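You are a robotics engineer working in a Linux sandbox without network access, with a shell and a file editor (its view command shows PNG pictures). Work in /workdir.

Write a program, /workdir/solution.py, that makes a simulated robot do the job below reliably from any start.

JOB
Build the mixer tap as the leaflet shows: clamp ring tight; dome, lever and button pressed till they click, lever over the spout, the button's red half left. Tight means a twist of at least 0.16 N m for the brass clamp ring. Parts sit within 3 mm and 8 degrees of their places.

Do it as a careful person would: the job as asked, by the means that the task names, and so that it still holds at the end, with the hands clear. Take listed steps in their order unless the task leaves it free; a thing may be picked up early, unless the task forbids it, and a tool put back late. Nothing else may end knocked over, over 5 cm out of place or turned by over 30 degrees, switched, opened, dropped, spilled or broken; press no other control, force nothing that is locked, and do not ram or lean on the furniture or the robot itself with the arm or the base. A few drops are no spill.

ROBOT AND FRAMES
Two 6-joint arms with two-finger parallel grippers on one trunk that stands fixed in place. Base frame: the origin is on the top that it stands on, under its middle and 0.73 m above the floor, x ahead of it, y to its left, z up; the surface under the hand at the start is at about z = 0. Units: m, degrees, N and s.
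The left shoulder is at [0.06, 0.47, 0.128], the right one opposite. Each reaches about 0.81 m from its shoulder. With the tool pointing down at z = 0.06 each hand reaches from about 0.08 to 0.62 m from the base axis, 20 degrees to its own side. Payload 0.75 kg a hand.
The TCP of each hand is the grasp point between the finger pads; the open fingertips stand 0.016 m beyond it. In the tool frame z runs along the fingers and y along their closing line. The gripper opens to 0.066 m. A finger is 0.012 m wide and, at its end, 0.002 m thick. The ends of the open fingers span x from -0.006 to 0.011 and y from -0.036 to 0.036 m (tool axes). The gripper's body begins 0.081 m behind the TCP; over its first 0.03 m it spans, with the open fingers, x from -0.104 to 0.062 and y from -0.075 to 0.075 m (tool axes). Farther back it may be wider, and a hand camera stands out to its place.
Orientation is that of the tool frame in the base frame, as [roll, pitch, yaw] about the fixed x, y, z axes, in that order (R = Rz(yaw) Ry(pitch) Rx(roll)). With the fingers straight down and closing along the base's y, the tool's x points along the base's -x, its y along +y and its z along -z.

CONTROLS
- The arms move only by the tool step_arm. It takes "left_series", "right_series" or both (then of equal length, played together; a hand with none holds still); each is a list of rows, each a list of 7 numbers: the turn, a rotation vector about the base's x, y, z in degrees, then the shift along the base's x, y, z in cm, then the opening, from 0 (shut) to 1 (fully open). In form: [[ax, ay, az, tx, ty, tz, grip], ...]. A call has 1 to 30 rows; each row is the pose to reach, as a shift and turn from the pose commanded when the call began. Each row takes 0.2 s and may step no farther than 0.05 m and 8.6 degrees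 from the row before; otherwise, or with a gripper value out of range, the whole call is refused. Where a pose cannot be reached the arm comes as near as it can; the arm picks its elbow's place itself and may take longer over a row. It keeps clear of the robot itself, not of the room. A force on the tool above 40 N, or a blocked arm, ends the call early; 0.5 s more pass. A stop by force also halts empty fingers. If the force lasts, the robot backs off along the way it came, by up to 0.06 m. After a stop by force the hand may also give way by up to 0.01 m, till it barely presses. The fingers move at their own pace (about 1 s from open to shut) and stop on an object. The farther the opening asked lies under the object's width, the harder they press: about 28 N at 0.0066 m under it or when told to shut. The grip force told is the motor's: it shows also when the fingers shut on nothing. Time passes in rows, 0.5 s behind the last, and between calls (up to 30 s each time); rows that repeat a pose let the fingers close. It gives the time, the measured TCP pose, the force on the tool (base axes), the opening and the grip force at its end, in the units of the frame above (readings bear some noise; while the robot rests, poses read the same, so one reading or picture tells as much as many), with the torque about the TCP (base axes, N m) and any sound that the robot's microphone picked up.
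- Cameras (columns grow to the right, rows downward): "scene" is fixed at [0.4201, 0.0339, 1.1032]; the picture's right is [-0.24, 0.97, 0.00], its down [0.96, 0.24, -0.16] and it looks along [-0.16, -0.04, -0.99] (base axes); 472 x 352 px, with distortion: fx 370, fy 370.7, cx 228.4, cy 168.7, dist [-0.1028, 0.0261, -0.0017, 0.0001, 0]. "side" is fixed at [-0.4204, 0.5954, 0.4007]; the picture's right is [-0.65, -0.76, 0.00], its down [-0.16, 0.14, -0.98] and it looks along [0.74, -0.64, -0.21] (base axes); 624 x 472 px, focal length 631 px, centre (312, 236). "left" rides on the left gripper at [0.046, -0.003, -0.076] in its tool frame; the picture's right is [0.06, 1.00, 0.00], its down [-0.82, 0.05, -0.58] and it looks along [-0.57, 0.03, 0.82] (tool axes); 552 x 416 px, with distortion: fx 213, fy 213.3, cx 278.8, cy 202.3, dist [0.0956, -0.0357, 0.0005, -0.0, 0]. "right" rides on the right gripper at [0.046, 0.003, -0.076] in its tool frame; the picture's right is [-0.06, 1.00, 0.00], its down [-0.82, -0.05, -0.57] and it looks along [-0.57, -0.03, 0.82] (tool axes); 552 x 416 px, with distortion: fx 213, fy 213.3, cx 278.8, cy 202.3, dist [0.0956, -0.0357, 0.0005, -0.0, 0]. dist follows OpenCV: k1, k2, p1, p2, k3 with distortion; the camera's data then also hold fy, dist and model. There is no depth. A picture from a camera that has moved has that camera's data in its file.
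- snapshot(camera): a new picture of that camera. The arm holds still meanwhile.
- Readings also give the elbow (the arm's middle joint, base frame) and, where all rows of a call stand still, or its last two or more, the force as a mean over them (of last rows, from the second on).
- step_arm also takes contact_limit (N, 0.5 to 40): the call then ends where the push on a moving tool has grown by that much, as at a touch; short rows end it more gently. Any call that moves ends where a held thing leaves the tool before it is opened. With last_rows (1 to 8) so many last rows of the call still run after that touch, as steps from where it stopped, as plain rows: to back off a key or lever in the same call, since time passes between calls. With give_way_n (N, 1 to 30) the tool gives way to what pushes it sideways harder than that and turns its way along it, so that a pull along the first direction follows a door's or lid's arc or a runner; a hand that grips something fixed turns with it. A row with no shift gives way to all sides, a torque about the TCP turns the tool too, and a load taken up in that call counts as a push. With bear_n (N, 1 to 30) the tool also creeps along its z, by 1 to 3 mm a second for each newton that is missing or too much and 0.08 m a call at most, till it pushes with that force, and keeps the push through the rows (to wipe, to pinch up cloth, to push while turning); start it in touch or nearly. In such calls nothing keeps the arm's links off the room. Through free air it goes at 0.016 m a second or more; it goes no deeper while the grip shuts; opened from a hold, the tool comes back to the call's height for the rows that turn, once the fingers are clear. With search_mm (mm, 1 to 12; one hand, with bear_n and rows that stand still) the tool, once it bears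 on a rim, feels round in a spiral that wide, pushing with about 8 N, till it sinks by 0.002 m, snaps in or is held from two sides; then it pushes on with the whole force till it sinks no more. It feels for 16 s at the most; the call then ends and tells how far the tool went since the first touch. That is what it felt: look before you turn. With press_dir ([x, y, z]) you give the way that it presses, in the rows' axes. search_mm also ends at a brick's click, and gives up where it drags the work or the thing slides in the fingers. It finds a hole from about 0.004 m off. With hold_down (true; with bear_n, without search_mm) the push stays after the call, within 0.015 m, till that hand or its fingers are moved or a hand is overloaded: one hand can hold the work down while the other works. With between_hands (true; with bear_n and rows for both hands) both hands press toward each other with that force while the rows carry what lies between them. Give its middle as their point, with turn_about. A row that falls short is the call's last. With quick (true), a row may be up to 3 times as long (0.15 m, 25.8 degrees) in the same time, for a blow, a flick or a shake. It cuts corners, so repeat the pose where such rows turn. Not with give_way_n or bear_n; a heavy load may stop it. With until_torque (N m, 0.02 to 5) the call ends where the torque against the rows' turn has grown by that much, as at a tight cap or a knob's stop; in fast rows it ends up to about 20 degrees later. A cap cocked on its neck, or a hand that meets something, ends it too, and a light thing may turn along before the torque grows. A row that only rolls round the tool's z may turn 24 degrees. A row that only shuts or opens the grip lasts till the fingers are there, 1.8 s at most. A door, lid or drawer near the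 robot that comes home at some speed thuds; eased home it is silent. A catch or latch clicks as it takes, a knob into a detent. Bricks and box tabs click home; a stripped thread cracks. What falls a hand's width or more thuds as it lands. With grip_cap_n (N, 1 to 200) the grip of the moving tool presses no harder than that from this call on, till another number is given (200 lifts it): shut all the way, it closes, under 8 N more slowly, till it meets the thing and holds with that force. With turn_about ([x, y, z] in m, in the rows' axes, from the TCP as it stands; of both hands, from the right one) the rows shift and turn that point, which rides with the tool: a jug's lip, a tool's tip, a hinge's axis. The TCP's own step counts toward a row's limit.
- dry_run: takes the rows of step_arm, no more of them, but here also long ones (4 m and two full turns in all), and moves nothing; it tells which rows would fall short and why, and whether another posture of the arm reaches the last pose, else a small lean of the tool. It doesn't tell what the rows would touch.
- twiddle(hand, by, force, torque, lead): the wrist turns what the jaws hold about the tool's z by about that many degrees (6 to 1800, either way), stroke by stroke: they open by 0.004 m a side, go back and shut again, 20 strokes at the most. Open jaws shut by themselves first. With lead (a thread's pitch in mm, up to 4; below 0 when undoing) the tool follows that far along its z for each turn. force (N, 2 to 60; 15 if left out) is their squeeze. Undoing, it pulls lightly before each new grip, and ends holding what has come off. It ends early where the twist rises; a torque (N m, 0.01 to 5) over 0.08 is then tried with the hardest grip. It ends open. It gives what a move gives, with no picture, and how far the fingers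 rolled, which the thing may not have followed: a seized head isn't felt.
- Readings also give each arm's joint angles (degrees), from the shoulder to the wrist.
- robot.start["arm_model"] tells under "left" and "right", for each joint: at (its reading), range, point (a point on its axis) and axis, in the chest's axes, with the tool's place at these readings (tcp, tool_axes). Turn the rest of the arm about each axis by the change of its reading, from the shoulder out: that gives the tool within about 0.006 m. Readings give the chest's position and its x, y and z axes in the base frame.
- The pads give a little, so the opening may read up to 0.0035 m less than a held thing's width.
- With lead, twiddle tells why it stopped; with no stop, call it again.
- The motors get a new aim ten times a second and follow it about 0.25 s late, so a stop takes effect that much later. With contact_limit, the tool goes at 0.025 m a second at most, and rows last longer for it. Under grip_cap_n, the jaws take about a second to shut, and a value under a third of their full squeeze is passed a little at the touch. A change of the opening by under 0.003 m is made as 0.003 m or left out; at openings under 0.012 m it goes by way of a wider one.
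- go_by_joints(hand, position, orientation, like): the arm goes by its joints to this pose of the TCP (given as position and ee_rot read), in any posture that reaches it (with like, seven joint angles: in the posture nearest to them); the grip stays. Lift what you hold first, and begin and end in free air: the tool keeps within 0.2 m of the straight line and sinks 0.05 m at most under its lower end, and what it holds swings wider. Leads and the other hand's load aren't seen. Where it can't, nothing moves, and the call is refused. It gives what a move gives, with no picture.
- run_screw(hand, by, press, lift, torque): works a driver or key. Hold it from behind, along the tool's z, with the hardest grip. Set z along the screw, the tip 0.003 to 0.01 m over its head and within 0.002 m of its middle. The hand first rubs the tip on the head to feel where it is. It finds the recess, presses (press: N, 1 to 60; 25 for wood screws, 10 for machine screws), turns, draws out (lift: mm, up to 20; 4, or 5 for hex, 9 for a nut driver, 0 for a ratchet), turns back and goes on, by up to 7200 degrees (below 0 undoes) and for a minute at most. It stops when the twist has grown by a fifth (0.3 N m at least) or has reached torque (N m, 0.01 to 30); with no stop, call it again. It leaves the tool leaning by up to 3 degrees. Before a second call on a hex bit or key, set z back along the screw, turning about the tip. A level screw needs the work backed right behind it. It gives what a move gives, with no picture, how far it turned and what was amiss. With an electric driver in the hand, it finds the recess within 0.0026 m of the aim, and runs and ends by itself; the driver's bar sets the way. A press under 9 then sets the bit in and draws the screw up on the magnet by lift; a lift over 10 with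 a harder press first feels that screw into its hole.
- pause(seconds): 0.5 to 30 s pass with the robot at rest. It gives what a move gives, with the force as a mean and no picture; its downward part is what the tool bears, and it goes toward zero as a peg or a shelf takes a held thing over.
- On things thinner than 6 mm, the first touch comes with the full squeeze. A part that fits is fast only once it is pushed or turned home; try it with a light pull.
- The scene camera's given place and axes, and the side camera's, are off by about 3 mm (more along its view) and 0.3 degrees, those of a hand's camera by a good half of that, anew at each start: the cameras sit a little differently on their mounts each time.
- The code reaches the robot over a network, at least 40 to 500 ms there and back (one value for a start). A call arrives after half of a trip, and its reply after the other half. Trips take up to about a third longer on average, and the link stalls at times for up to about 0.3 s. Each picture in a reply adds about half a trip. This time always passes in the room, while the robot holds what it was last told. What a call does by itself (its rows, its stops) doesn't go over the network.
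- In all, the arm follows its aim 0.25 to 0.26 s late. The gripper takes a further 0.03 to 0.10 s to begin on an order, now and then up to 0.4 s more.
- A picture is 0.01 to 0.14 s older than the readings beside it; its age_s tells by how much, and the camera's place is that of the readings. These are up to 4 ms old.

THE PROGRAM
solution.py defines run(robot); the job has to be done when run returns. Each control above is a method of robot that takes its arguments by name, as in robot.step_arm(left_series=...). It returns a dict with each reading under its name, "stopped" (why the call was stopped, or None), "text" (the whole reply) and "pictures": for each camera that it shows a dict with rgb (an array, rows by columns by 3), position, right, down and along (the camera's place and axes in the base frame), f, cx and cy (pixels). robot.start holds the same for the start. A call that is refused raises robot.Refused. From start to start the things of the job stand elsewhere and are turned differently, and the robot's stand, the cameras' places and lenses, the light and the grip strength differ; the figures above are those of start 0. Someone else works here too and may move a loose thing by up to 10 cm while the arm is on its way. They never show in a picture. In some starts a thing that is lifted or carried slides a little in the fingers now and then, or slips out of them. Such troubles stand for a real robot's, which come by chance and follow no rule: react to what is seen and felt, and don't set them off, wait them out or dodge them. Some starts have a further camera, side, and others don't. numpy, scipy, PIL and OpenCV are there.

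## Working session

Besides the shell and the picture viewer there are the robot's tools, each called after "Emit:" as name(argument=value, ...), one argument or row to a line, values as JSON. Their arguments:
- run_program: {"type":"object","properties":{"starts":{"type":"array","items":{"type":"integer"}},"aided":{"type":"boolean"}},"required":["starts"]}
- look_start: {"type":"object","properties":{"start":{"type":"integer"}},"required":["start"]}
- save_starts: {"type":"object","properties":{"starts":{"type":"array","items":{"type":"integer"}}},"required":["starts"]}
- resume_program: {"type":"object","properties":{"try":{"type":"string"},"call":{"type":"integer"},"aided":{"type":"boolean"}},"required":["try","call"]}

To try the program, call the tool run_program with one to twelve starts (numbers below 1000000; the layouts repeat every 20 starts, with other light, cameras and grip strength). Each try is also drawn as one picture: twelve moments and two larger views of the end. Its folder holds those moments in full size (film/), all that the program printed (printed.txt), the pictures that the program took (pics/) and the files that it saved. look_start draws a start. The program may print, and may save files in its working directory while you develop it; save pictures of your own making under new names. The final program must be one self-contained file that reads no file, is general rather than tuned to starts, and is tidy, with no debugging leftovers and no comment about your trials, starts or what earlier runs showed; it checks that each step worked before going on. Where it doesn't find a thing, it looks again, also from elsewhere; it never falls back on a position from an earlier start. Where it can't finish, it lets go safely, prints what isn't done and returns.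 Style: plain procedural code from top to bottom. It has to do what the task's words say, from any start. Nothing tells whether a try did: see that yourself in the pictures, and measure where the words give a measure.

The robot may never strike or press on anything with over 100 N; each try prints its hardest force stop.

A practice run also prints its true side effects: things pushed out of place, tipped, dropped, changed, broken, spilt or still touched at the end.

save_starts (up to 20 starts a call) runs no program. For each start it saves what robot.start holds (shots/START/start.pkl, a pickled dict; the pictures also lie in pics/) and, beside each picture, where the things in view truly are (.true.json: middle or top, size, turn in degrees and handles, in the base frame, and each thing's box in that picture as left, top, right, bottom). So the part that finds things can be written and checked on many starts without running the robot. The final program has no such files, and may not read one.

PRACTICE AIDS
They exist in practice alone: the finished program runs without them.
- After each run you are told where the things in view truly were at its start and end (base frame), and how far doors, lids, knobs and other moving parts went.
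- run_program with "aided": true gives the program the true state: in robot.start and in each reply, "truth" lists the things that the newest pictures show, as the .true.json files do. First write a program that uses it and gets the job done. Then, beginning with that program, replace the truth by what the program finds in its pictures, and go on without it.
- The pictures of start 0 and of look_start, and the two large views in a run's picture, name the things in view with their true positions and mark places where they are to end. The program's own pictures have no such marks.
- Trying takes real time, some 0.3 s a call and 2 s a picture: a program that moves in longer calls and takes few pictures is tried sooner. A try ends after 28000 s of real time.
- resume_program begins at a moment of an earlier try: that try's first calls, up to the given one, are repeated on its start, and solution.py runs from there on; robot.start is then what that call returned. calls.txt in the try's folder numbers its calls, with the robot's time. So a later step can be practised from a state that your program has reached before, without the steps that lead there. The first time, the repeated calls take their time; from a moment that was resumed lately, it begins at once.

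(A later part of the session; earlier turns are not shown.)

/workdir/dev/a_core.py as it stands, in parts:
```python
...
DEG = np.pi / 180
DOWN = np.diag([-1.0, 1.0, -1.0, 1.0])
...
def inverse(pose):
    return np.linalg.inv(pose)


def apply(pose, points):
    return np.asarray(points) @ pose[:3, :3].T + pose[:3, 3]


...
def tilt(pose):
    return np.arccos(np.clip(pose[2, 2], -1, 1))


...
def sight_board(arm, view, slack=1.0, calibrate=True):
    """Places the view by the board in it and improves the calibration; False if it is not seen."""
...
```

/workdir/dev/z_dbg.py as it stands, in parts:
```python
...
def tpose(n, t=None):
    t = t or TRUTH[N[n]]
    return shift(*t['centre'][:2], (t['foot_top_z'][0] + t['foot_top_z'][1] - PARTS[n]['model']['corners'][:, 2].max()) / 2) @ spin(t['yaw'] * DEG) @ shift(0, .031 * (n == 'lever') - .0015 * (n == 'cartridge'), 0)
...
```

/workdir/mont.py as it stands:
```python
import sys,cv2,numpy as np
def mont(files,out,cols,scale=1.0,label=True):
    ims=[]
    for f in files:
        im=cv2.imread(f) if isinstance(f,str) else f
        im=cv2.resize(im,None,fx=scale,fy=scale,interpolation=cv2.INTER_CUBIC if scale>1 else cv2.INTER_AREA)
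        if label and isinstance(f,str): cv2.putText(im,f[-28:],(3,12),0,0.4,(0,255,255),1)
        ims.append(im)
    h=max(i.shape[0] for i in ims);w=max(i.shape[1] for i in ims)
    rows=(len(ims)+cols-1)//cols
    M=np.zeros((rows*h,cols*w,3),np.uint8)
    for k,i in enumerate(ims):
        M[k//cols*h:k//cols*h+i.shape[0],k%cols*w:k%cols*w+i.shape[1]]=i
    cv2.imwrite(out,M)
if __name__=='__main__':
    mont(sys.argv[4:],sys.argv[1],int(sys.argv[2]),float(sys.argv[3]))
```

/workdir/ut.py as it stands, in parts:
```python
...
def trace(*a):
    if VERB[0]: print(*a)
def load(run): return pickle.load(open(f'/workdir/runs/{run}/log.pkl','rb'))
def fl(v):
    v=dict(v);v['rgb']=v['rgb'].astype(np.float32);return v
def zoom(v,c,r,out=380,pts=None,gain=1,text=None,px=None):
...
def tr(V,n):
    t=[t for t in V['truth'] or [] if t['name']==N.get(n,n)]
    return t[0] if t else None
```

View /workdir/v/m.png

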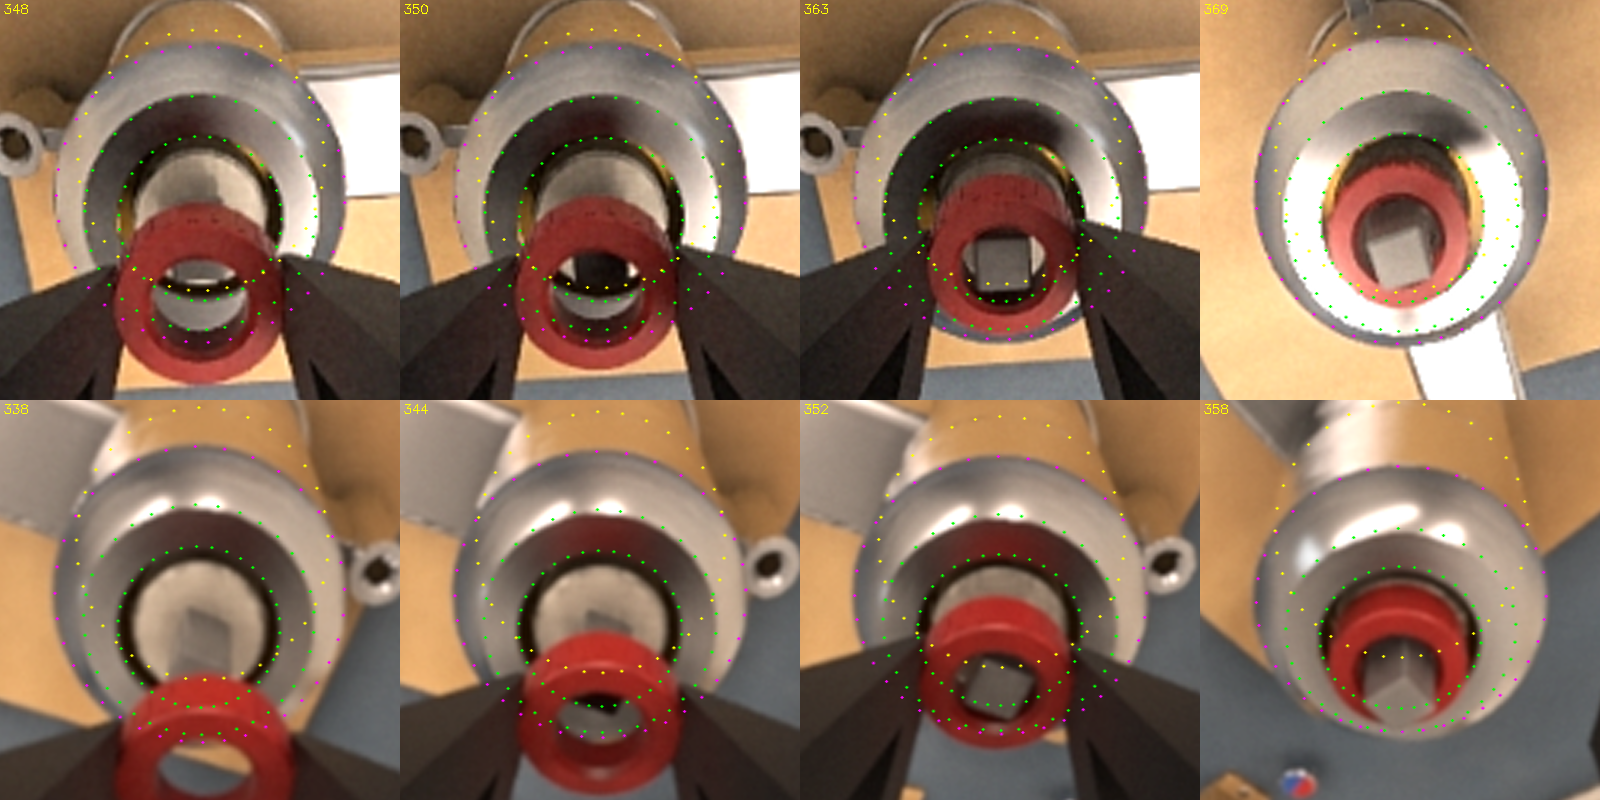

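Emit:
resume_program(
  try="019_start66",
  call=595,
  aided=true,
)

```text
start 66: the program ran to its end; ended at 949 s after 172 calls; force stops 0; side effects: mt lever is still touched; mt button is still touched; picture: runs/023_start66/film.png
truly, at the start (base frame, m): rubber foot seal middle [0.238, 0.424, 0.004], turned 43.0 degrees; tap cartridge middle [0.253, 0.278, 0.031], turned 7.0 degrees; red limiter ring middle [0.23, 0.216, 0.005], turned 20.0 degrees; pop-up waste rod middle [0.265, -0.15, 0.049], turned -90.0 degrees; brass clamp ring middle [0.316, 0.006, 0.01], turned -116.0 degrees; chrome dome middle [-0.082, -0.077, 0.018], turned 41.0 degrees; tap lever middle [0.204, -0.343, 0.015], turned 42.0 degrees; hot and cold button middle [0.072, -0.226, 0.007], turned -122.0 degrees; mixer tap leaflet middle [0.481, 0.087, 0.133], turned -90.0 degrees
truly, at the end (base frame, m): pop-up waste rod middle [0.265, -0.15, 0.049], turned -90.0 degrees; chrome dome middle [0.185, 0.05, 0.118], turned 9.0 degrees; tap lever middle [0.154, 0.051, 0.15], turned -91.0 degrees; hot and cold button middle [0.184, 0.052, 0.171], turned -90.0 degrees; mixer tap leaflet middle [0.481, 0.087, 0.133], turned -90.0 degrees
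(0, 0)  true [  1.   1. 161.] tilt 3 5.4 5.8 ->  true [  1.   1. 161.] tilt 3 est 162.3 5.8
(1, 0)  true [  1.   3. 165.] tilt 0 5.6 2.9 ->  true [  1.   3. 164.] tilt 0 est 164.8 6.6
(-1, 0)  true [ -1.    2.  164.5] tilt 1 8.1 6.5 ->  true [  0.    2.  163.5] tilt 1 est 163.9 6.5
(0, 1)  true [  0.    3.  164.5] tilt 3 5.0 3.7 ->  true [  0.    3.  163.5] tilt 3 est 164.0 9.4
(0, -1)  true [  0.   -0.  163.5] tilt 0 8.1 6.8 ->  true [  0.    1.  163.5] tilt 1 est 163.5 6.8
(2, 0)  true [  1.  -0. 164.] tilt 2 5.2 9.5 ->  true [  0.    1.  163.5] tilt 2 est 163.8 9.5
(-2, 0)  true [ -1.   1. 164.] tilt 1 5.4 10.2 ->  true [  0.   1. 164.] tilt 1 est 163.8 10.2
(0, 2)  true [  0.   3. 165.] tilt 1 4.4 8.5 ->  true [  0.   4. 165.] tilt 1 est 165.1 8.5
(0, -2)  true [  0.   -0.  163.5] tilt 2 7.6 7.6 ->  true [  0.   1. 164.] tilt 2 est 163.9 7.6
(-1, -1)  true [ -1.  -1. 164.] tilt 0 4.2 7.8 ->  true [ -1.  -0. 164.] tilt 0 est 164.0 7.8
(0, 0)  true [  0.    1.  164.5] tilt 1 4.6 12.6 ->  true [ -1.    2.  164.5] tilt 1 est 164.2 12.6
```

```bash
cd /workdir && cat > t1.py <<'E'
from ut import *
L=load('019_start66');log={l[0]:l for l in L['log']};V={v['call']:v for v in L['views']}
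T=open('runs/019_start66/trace.txt').read().split('\n')
dips=[int(l.split()[0][1:-1]) for l in T if '] dip' in l];sunk=[int(l.split()[0][1:-1]) for l in T if '] sunk' in l]
R=[]
for d,e in zip(dips,dips[1:]):
    if d<540: continue
    b=tpose('button',tr(V[d],'button'));lv=tpose('lever',tr(V[d],'lever'))
    R.append((*(b-lv)[:2,3]*1000,b[2,3]*1000))
    s=[x for x in sunk if d<x<e]
    if s and b[2,3]>.1622:
        z0=log[d-1][3]['right_position'][2]
        print(d,np.array(R[-1]),' '.join('%.1f/%.0f'%((log[c][3]['right_position'][2]-z0)*1000,log[c][3]['right_contact_force'][2]) for c in range(d+1,s[0]+1)))
R=np.array(R)
for z in np.unique(R[:,2].round(1)): m=R[:,2].round(1)==z;print(z,m.sum(),R[m,:2].mean(0),np.sort(np.hypot(R[m,0],R[m,1])))
E
python3 t1.py
```

```text
754 [  0.   0. 163.] -0.3/9 -0.5/16 -0.6/25 -0.6/24 -0.5/22 -0.6/28 -0.7/37 -0.6/8 0.7/1
777 [  0.   -1.  163.5] -0.2/20 -0.4/23 -0.5/28 -0.5/30 -0.6/37 -0.6/7 1.3/-1
795 [  1.    0.5 163.5] -0.2/17 -0.2/17 -0.3/19 -0.3/20 -0.6/22 -0.6/26 -0.7/35 -0.8/6 0.3/-1
860 [  0.    1.5 164. ] 0.0/16 -0.1/18 -0.1/23 -0.1/23 -0.2/30 -0.1/8 2.6/0
972 [  1.    0.  163.5] -0.2/17 -0.2/18 -0.2/25 -0.2/23 -0.2/26 -0.3/33 -0.3/7 0.3/3
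992 [  1.  -1. 164.] 0.0/18 0.0/18 -0.1/21 -0.1/22 -0.2/24 -0.4/35 -0.4/8 1.9/0
1020 [  2.    1.  164.5] -0.4/14 -0.4/19 -0.5/21 -0.4/20 -0.5/23 -0.5/24 -0.6/26 -0.7/32 -0.5/-0
1102 [  1.  -2. 164.] 0.2/16 0.2/18 0.1/21 0.1/24 0.1/22 -0.2/32 -0.2/7 0.8/2
1134 [  1.   -0.5 164.5] -0.4/12 -0.4/13 -0.5/16 -0.5/21 -0.5/25 -0.5/23 -0.6/29 -0.6/31 0.2/-2
1164 [  0.   -0.5 164.5] -0.3/16 -0.2/16 -0.3/17 -0.5/21 -0.5/23 -0.6/35 -0.5/5 0.6/-1
1306 [  2.   -0.5 164.5] -0.4/12 -0.5/15 -0.5/18 -0.5/22 -0.4/22 -0.4/26 -0.5/28 -0.5/29 -0.6/32 -0.9/0
1331 [  2.    1.5 164.5] -0.2/12 -0.3/17 -0.3/20 -0.3/21 -0.3/24 -0.4/25 -0.4/28 -0.4/30 -0.4/32 1.2/-1
1358 [  0.   -0.5 164.5] -0.1/18 -0.1/17 -0.1/20 -0.1/21 -0.2/24 -0.2/26 -0.2/31 0.1/-1
1378 [  0.   -1.5 164.5] -0.3/16 -0.3/17 -0.3/18 -0.3/21 -0.3/22 -0.4/25 -0.6/34 -0.8/7 -0.6/2
1402 [  1.   -0.5 164.5] 0.0/15 -0.1/17 -0.1/17 -0.1/19 -0.2/21 -0.3/24 -0.4/28 -0.5/33 -0.3/2
1426 [  1.   -0.5 165. ] -0.2/11 -0.2/14 -0.3/16 -0.3/24 0.0/22 0.0/26 0.0/26 0.0/28 0.0/29 0.0/33 0.0/-1
1458 [  3.    1.5 165. ] -0.1/15 -0.1/17 0.0/17 0.0/22 -0.3/29 -0.4/27 -0.5/32 -0.4/-0
1496 [ -1.    2.5 166. ] 0.0/15 0.0/16 0.0/19 0.0/19 0.0/23 -0.1/31 0.0/6 1.3/-1
1520 [  1.   -2.5 165. ] -0.4/16 -0.4/16 -0.4/18 -0.5/21 -0.5/22 -0.6/28 -0.5/28 -0.6/29 -0.6/34 0.0/-3
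1570 [  1.    0.5 163.5] -0.1/15 -0.2/16 -0.2/18 -0.2/20 -0.3/24 -0.7/25 -0.9/34 -0.8/5 4.2/-0
1598 [  1.    0.5 163.5] 0.0/10 -0.1/14 -0.1/17 -0.1/27 -0.2/23 -0.3/24 -0.3/27 -1.0/35 1.2/-2
1627 [  2.   -0.5 164. ] -0.1/17 -0.2/19 -0.3/21 -0.4/24 -0.4/26 -0.4/29 -0.6/34 -0.6/8 2.8/-0
1652 [  1.   -0.5 163.5] -0.3/13 -0.3/17 -0.4/19 -0.5/22 -0.6/30 -0.6/35 -0.3/2
1675 [ -1.    0.5 164. ] -0.1/16 -0.1/15 -0.2/20 -0.1/21 -0.1/22 -0.1/24 -0.1/27 -0.1/31 -0.1/8 3.2/-2
1749 [  0.   -2.5 164.5] -0.1/15 -0.1/13 -0.2/18 -0.2/24 -0.3/22 -0.3/24 -0.3/26 -0.3/30 -0.5/32 -0.5/7 2.4/-1
1773 [  1.   -0.5 164.5] -0.1/16 -0.2/18 -0.2/22 -0.2/21 -0.2/26 -0.3/27 -0.2/31 -0.1/4 3.1/-1
1795 [  2.   -0.5 165. ] -0.6/21 -0.6/21 -0.7/22 -0.7/25 -0.8/32 -0.4/-0
1823 [  1.   -0.5 164.5] -0.4/14 -0.4/15 -0.4/18 -0.5/28 -0.6/25 -0.6/29 -0.6/29 -0.6/30 -0.6/8 2.9/-1
1899 [  1.    0.5 163.5] -0.2/14 -0.2/18 -0.2/19 -0.3/18 -0.3/26 -0.3/24 -0.3/32 0.9/-2
1924 [  0.    2.5 164. ] 0.0/17 0.0/17 0.1/22 0.1/24 0.1/27 0.1/33 0.1/6 0.3/0
1946 [  1.    0.5 164. ] -0.2/16 -0.2/15 -0.2/17 -0.2/20 -0.3/23 -0.3/25 -0.2/28 -0.2/29 -0.2/37 -0.2/5 3.7/-2
1971 [ -1.    0.5 164.5] -0.2/14 -0.1/17 -0.1/19 -0.1/21 -0.1/24 -0.2/33 -0.1/6 0.9/-2
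1993 [  1.    0.5 163.5] -0.1/14 -0.1/15 -0.2/19 -0.2/22 -0.7/25 -0.7/28 -0.8/35 -0.8/7 0.5/-1
2017 [  0.   -3.5 165. ] 0.0/15 -0.1/19 0.0/19 -0.1/21 -0.2/23 -0.4/27 -1.7/27 -1.7/31 0.5/-1
2084 [  0.   -0.5 164.5] -0.1/14 -0.1/16 -0.2/19 -0.2/24 -0.2/24 -0.3/30 -0.1/7 2.6/-2
2107 [ -1.   -1.5 164.5] -0.5/13 -0.5/13 -0.6/15 -0.6/17 -0.7/25 -0.8/25 -0.8/24 -0.9/32 0.2/1
2135 [  0.   -1.5 164.5] -0.4/11 -0.4/14 -0.4/16 -0.5/25 -0.4/22 -0.4/24 -0.5/27 -0.5/32 -0.5/6 0.1/-0
2163 [ -1.   -0.5 164.5] -0.3/14 -0.3/16 -0.4/20 -0.4/26 -0.4/24 -0.4/25 -0.4/29 -0.4/31 -0.4/9 2.2/-2
2187 [  0.    1.5 165. ] -0.3/14 0.0/16 0.0/15 -0.1/18 -0.1/22 -0.1/27 -0.1/29 -0.2/28 -0.2/31 0.2/-2
2214 [  0.   -3.5 165.5] 0.0/15 0.0/14 0.1/15 0.0/21 0.0/21 -0.3/29 -0.5/25 -0.6/28 -0.7/30 -0.9/38 -0.5/6 1.0/1
2237 [  2.    1.5 166. ] 0.0/12 -0.1/16 -0.2/19 -0.2/19 -0.3/24 -0.4/29 -0.4/32 1.3/-1
2275 [ -2.    2.  166.5] -0.1/15 -0.1/14 -0.1/16 -0.1/21 -0.1/23 -0.1/32 -0.1/6 0.7/-2
2293 [  1.  -3. 166.] -0.2/13 -0.3/15 -0.4/18 -0.7/19 -0.8/27 -0.8/31 -0.4/-2
2339 [  0.    0.5 164.5] -0.2/13 -0.2/16 -0.2/21 -0.2/19 -0.4/22 -1.0/24 -1.0/27 -1.1/30 -1.1/31 -0.9/4
2360 [ -2.   -2.5 165. ] -0.1/17 -0.1/18 -0.1/20 -0.2/23 -0.5/31 -0.6/7 -0.5/0
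2383 [  0.   -0.5 165. ] -0.2/16 -0.2/18 -0.5/18 -0.6/21 -0.7/24 -0.8/26 -0.8/28 -0.9/31 -0.5/1
2403 [  0.   -1.5 164.5] 0.1/15 0.1/18 0.1/20 0.0/21 -0.1/21 -0.2/24 -0.3/25 -0.4/33 -0.6/7 0.2/-1
2423 [ -1.    1.5 166. ] 0.0/15 0.0/18 0.0/18 0.0/25 0.0/29 0.0/29 0.0/33 0.3/0
2443 [  0.   -2.5 165.5] -0.2/16 -0.2/16 -0.2/20 -0.2/26 0.0/28 0.0/26 -0.1/27 -0.1/28 -0.2/34 -0.4/7 2.8/-1
2585 [  0.    0.5 164.5] -0.2/15 -0.3/20 -0.2/19 -0.2/22 -0.2/24 -0.4/28 -0.3/29 -0.5/31 -0.4/8 0.4/-2
2758 [  0.   -1.1 164.5] -0.3/13 -0.5/13 -0.7/16 -0.8/18 -0.8/21 -0.8/25 -0.8/28 -0.9/28 -0.9/29 -0.9/33 -0.3/-0
2781 [  1.   -1.6 164.5] -0.1/15 -0.1/14 -0.1/19 -0.1/20 -0.1/23 -0.1/25 -0.1/26 -0.1/28 -0.1/31 0.1/2
2949 [  1.    1.9 163.5] -0.1/19 -0.1/18 -0.2/25 -0.2/24 -0.3/26 -0.3/28 -0.3/32 -0.2/4 1.5/1
2972 [  0.   -0.1 163.5] 0.0/16 0.0/16 -0.1/21 0.0/19 -0.1/23 -0.6/24 -0.7/33 -0.8/6 -0.6/3
2992 [  2.    0.9 164.5] -0.1/17 -0.1/15 -0.2/18 -0.2/21 -0.2/23 -0.3/28 -0.3/32 -0.3/7 1.7/-2
3012 [ -1.    1.9 165. ] 0.0/14 0.0/18 0.0/19 0.1/22 -0.1/30 0.0/6 4.7/-1
3042 [ -1.    1.9 164.5] -0.1/16 -0.1/16 -0.2/24 -0.2/26 -0.1/24 -0.4/28 -0.4/32 0.1/-1
3068 [  1.    0.9 164.5] -0.1/13 -0.2/15 -0.3/17 -0.4/19 -0.7/22 -0.8/28 -0.8/29 -0.8/29 -0.9/32 -0.3/1
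3156 [ -1.   -1.1 165. ] -0.1/13 -0.2/17 -0.2/17 -0.2/19 -0.2/27 -0.2/29 -0.2/33 0.1/1
3175 [  1.    0.9 164.5] -0.1/12 -0.2/18 -0.2/20 -0.2/19 -0.2/22 -0.3/30 -0.3/33 0.0/4
3202 [  0.    0.9 164.5] -0.3/12 -0.4/15 -0.4/18 -0.2/23 -0.3/22 -0.3/25 -0.4/27 -0.6/39 0.0/6 0.5/0
3225 [ -1.    0.9 165.5] 0.0/16 0.0/15 0.0/17 0.0/22 0.0/24 -0.1/30 0.1/1
3248 [ -1.    0.9 165.5] -0.1/21 -0.1/20 0.0/21 -0.1/29 0.0/25 0.0/34 0.1/1
3273 [  2.   -0.1 164.5] -0.2/14 -0.2/14 -0.2/16 -0.2/19 -0.3/21 -0.3/25 -0.4/31 -0.2/0
3298 [  2.    0.9 164.5] -0.1/12 -0.1/18 -0.2/19 -0.2/26 -0.2/22 -0.2/24 -0.2/26 -0.2/30 -0.3/7 -0.1/1
3321 [ -4.   -2.1 165.5] -0.1/13 -0.1/17 -0.1/17 -0.1/20 -0.1/22 -0.1/23 0.0/25 -0.1/39 -0.1/7 3.4/-2
3347 [  1.    0.9 164.5] -0.2/13 -0.2/16 -0.4/19 -0.4/21 -0.5/29 -0.5/27 -0.9/38 -0.1/-2
3376 [  1.   -3.1 165. ] -0.1/17 -0.1/16 -0.1/18 -0.2/20 -0.2/22 -0.6/26 -0.8/28 -0.8/30 -1.0/6 -0.7/2
3421 [  0.   -1.1 164.5] -0.4/15 -0.4/18 -0.6/24 -0.6/22 -0.6/27 -0.6/27 -0.6/32 -0.7/10 0.1/-2
3443 [  1.    0.9 164.5] -0.1/19 -0.2/25 -0.2/28 -0.1/24 -0.2/27 0.1/33 1.5/-2
3470 [  2.   -0.1 165. ] -0.2/17 -0.2/16 -0.3/19 -0.3/24 -0.2/27 -0.1/27 -0.2/30 -0.2/30 -0.3/34 -0.3/9 1.2/1
3496 [ -1.    0.9 165.5] -0.1/16 -0.1/16 -0.1/16 -0.4/19 -0.4/25 -0.4/26 -0.4/28 -0.4/33 -0.1/-0
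3525 [  0.   -1.6 164.5] -0.2/13 0.0/19 -0.1/19 -0.1/25 -0.1/23 -0.2/26 -0.3/32 -0.2/5 1.6/-0
3546 [  0.   -1.6 164.5] -0.2/12 -0.3/15 -0.2/17 -0.3/20 -0.4/24 -0.5/30 -0.5/6 1.8/-0
3566 [  1.    2.4 164.5] -0.3/15 -0.3/15 -0.3/22 -0.3/20 -0.3/22 -0.4/33 -0.1/0
3591 [ -2.   -0.6 165.5] 0.0/19 0.0/24 0.3/26 0.3/31 0.0/-2
3614 [ -1.    1.4 165. ] 0.0/14 -0.1/17 -0.1/22 0.1/27 0.1/28 0.1/28 0.1/35 0.5/-1
3636 [  1.   -2.6 165.5] -0.1/19 -0.6/20 -0.6/20 -0.6/22 -0.7/24 -0.8/29 -0.9/29 -1.0/33 -1.1/6 -1.0/0
161.0 2 [ 0.5 -0.2] [0.5 1. ]
163.0 1 [0. 0.] [0.]
163.5 12 [0.8 0.3] [0.1 1.  1.  1.  1.  1.1 1.1 1.1 1.1 1.1 1.1 2.2]
164.0 11 [0.6 0.3] [1.1 1.1 1.4 1.5 1.8 1.8 2.1 2.1 2.1 2.2 2.5]
164.5 43 [ 0.6 -0. ] [0.5 0.5 0.5 0.5 0.5 0.9 1.  1.1 1.1 1.1 1.1 1.1 1.1 1.1 1.1 1.1 1.4 1.4 1.4 1.4 1.4 1.4 1.5 1.5 1.5 1.5 1.6 1.6 1.8 1.9 2.  2.  2.  2.1 2.1 2.2 2.2 2.2 2.2 2.5 2.5 2.6 3.2]
165.0 35 [0.6 0.2] [0.5 0.9 1.1 1.1 1.5 1.5 1.5 1.5 1.7 1.8 1.8 1.8 2.  2.1 2.1 2.2 2.2 2.2 2.3 2.5 2.5 2.7 2.8 3.1 3.2 3.2 3.2 3.3 3.5 3.5 3.6 3.7 4.  4.5 5.4]
165.5 17 [-0.3 -0.3] [1.1 1.3 1.3 1.3 1.5 1.8 2.1 2.1 2.3 2.5 2.8 3.1 3.2 3.5 3.5 4.2 4.5]
166.0 5 [-0.2  0.2] [1.8 2.5 2.5 2.7 3.2]
166.5 4 [-2.2  0.7] [2.1 2.8 3.2 3.2]
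```

```bash
cd /workdir && cat > t1.py <<'E'
from ut import *
ims=[]
L=load('019_start72');V={v['call']:v for v in L['views']};room=L['rooms']['button'][1]
for c in (448,451,454,461):
    v=fl(V[c]['view']);t=tr(V[c],'button');p=np.array(t['centre'])+room['tap'][:3,3]-[.235,0,0]
    ims.append(zoom(v,p,.016,300,gain=1.2,text=c))
print(t)
L=load('019_start66');V={v['call']:v for v in L['views']};room=L['rooms']['button'][1]
for c in (508,539,575,754,795,2972,3202,3700):
    c=max(k for k in V if k<=c)
    v=fl(V[c]['view']);ims.append(zoom(v,apply(room['tap'],[0,0,.167]),.017,300,gain=1.8,text='%d %s'%(c,[(tr(V[c],n) or {}).get('yaw') for n in ('button','lever')])))
mont(ims,'v/m.png',4,1)
E
python3 t1.py
```

```text
{'name': 'hot and cold button', 'centre': [0.338, -0.244, 0.007], 'size': [0.018, 0.018, 0.014], 'yaw': 108.0, 'tilt': 180, 'foot_top_z': [0.0, 0.014]}
```

View /workdir/v/m.png

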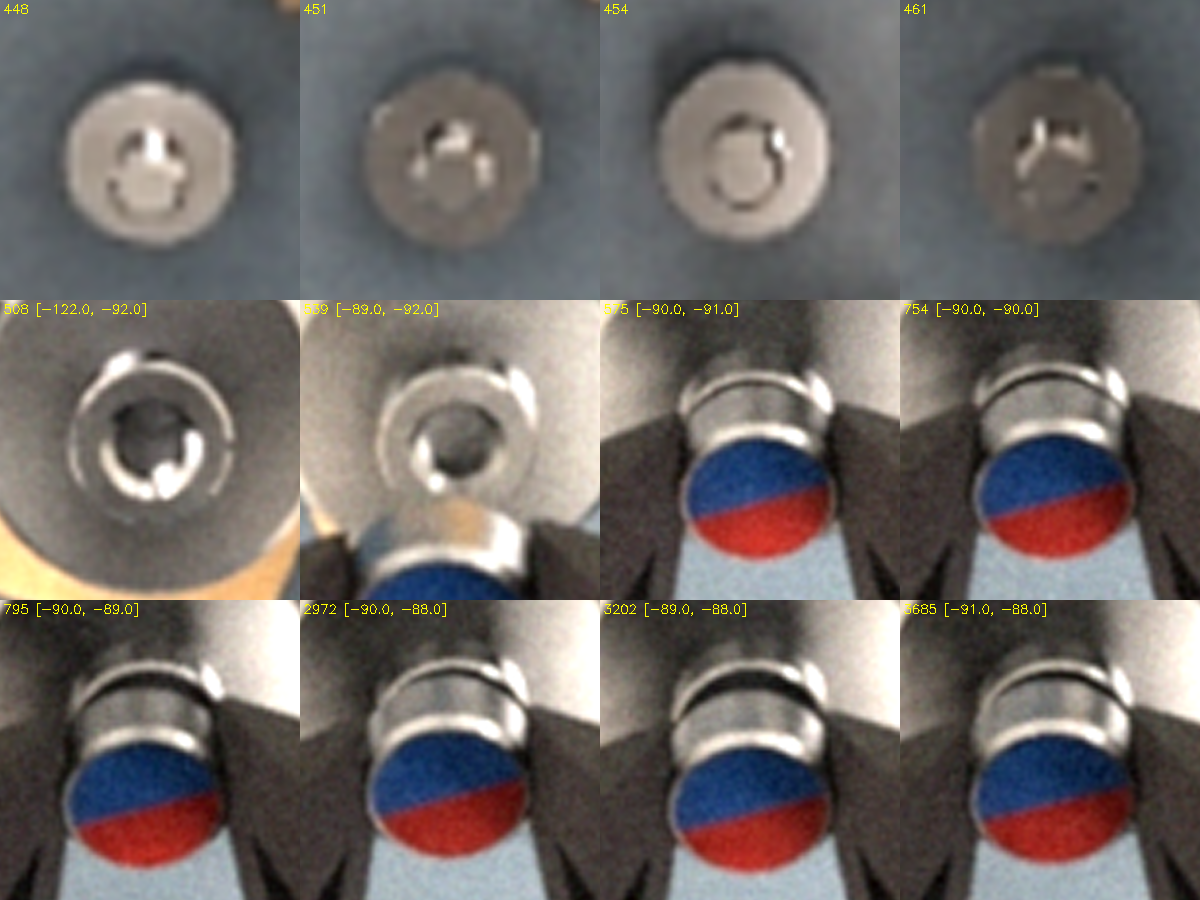

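```bash
cd /workdir && cat > t1.py <<'E'
from ut import *
for run,calls in (('019_start66',(536,575,614,711,754,795,972,1358,2972,3202)),('019_start61',(447,470,557)),('014_start12',None),('014_start8',None),('013_start0',None),('011_start2',None)):
    L=load(run);V={v['call']:v for v in L['views']}
    if calls is None: calls=[c for c,v in V.items() if 'arm' in v and v['arm'].get('held') and v['arm']['held']['name']=='button']
    for c in calls:
        h=V[c]['arm']['held'];t=tr(V[c],'button');v=fl(V[c]['view']);sight_board(V[c]['arm'],v,calibrate=False)
        print(run,c,'tip in part',apply(inverse(h['pose']),[.003,0,.016])*1000,'tip z %.1f'%(apply(v['tool'],[.003,0,.016])[2]*1000),'lean %.0f'%(tilt(v['tool']@DOWN)/DEG),t['centre'],t['foot_top_z'],t['tilt'],t['yaw'],V[c]['arm']['width'],(tr(V[c],'lever') or {}).get('foot_top_z'))
E
python3 t1.py
```

```text
019_start66 536 tip in part [-1.   0.3  5.9] tip z 50.7 lean 10 [0.072, -0.225, 0.053] [0.046, 0.06] 0 -122.0 0.0166 [0.135, 0.165]
019_start66 575 tip in part [-0.3  0.2  4.6] tip z 166.0 lean 8 [0.185, 0.051, 0.168] [0.161, 0.175] 1 -90.0 0.0166 [0.135, 0.165]
019_start66 614 tip in part [-0.4  0.4  4.5] tip z 166.1 lean 8 [0.186, 0.051, 0.168] [0.161, 0.175] 2 -90.0 0.0166 [0.135, 0.165]
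019_start66 711 tip in part [-0.6  0.4  3.5] tip z 169.0 lean 9 [0.188, 0.053, 0.172] [0.165, 0.179] 1 -91.0 0.0166 [0.135, 0.165]
019_start66 754 tip in part [0.4 0.1 4.4] tip z 166.0 lean 7 [0.185, 0.05, 0.17] [0.163, 0.177] 1 -90.0 0.0166 [0.135, 0.165]
019_start66 795 tip in part [0.5 0.1 3.4] tip z 165.9 lean 8 [0.186, 0.05, 0.17] [0.163, 0.178] 3 -90.0 0.0166 [0.135, 0.165]
019_start66 972 tip in part [-0.9  0.5  5. ] tip z 166.1 lean 6 [0.186, 0.049, 0.171] [0.163, 0.178] 3 -90.0 0.0166 [0.135, 0.165]
019_start66 1358 tip in part [0.1 0.1 4.1] tip z 166.0 lean 8 [0.185, 0.049, 0.171] [0.164, 0.179] 1 -90.0 0.0166 [0.135, 0.165]
019_start66 2972 tip in part [-1.4  0.5  4.2] tip z 166.0 lean 7 [0.185, 0.049, 0.171] [0.163, 0.178] 3 -90.0 0.0166 [0.135, 0.165]
019_start66 3202 tip in part [ 0.1 -0.   4.4] tip z 166.2 lean 8 [0.185, 0.05, 0.172] [0.164, 0.179] 1 -89.0 0.0166 [0.135, 0.165]
019_start61 447 tip in part [-1.2  1.3  4.3] tip z 48.6 lean 31 [0.473, -0.097, 0.051] [0.044, 0.059] 1 -167.0 0.0165 [0.135, 0.165]
019_start61 470 tip in part [-0.5  0.4  5.4] tip z 169.4 lean 31 [0.385, 0.052, 0.171] [0.164, 0.178] 1 -92.0 0.0165 [0.135, 0.165]
019_start61 557 tip in part [-0.4  0.3  4.5] tip z 167.8 lean 31 [0.384, 0.05, 0.171] [0.163, 0.178] 2 -91.0 0.0165 [0.135, 0.165]
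014_start12 500 tip in part [-0.   1.2  6.6] tip z 50.6 lean 10 [0.315, -0.23, 0.051] [0.044, 0.058] 0 8.0 0.0167 [0.135, 0.165]
014_start12 503 tip in part [-0.3  1.2  8.3] tip z 194.8 lean 10 [0.232, 0.002, 0.195] [0.188, 0.202] 0 -90.0 0.0167 [0.135, 0.165]
014_start12 507 tip in part [-0.2  1.2  8.5] tip z 176.2 lean 10 [0.233, 0.0, 0.177] [0.169, 0.184] 2 -91.0 0.0167 [0.135, 0.165]
014_start12 522 tip in part [-0.2  1.2  8.5] tip z 171.4 lean 10 [0.234, 0.002, 0.172] [0.164, 0.179] 2 -90.0 0.0167 [0.135, 0.165]
014_start8 381 tip in part [-1.9  1.1  7.9] tip z 42.9 lean 24 [0.308, -0.112, 0.043] [0.035, 0.05] 2 129.0 0.0165 [0.135, 0.165]
014_start8 384 tip in part [-1.5  1.   7.2] tip z 194.8 lean 26 [0.334, 0.098, 0.194] [0.187, 0.202] 1 -90.0 0.0165 [0.135, 0.165]
014_start8 388 tip in part [-1.5  1.   7.2] tip z 178.3 lean 26 [0.335, 0.098, 0.178] [0.171, 0.185] 2 -90.0 0.0165 [0.135, 0.165]
014_start8 394 tip in part [-1.5  1.   7.2] tip z 168.7 lean 27 [0.335, 0.099, 0.168] [0.161, 0.176] 2 -90.0 0.0165 [0.135, 0.165]
013_start0 456 tip in part [-0.4  1.6  6.1] tip z 195.7 lean 18 [0.333, 0.001, 0.198] [0.191, 0.205] 1 -89.0 0.0166 [0.135, 0.165]
013_start0 459 tip in part [-0.6  1.9  4.8] tip z 175.2 lean 17 [0.334, 0.001, 0.177] [0.17, 0.185] 1 -90.0 0.0166 [0.135, 0.165]
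013_start0 474 tip in part [-0.5  1.9  4.1] tip z 166.6 lean 17 [0.335, 0.001, 0.169] [0.162, 0.176] 2 -90.0 0.0166 [0.135, 0.165]
```

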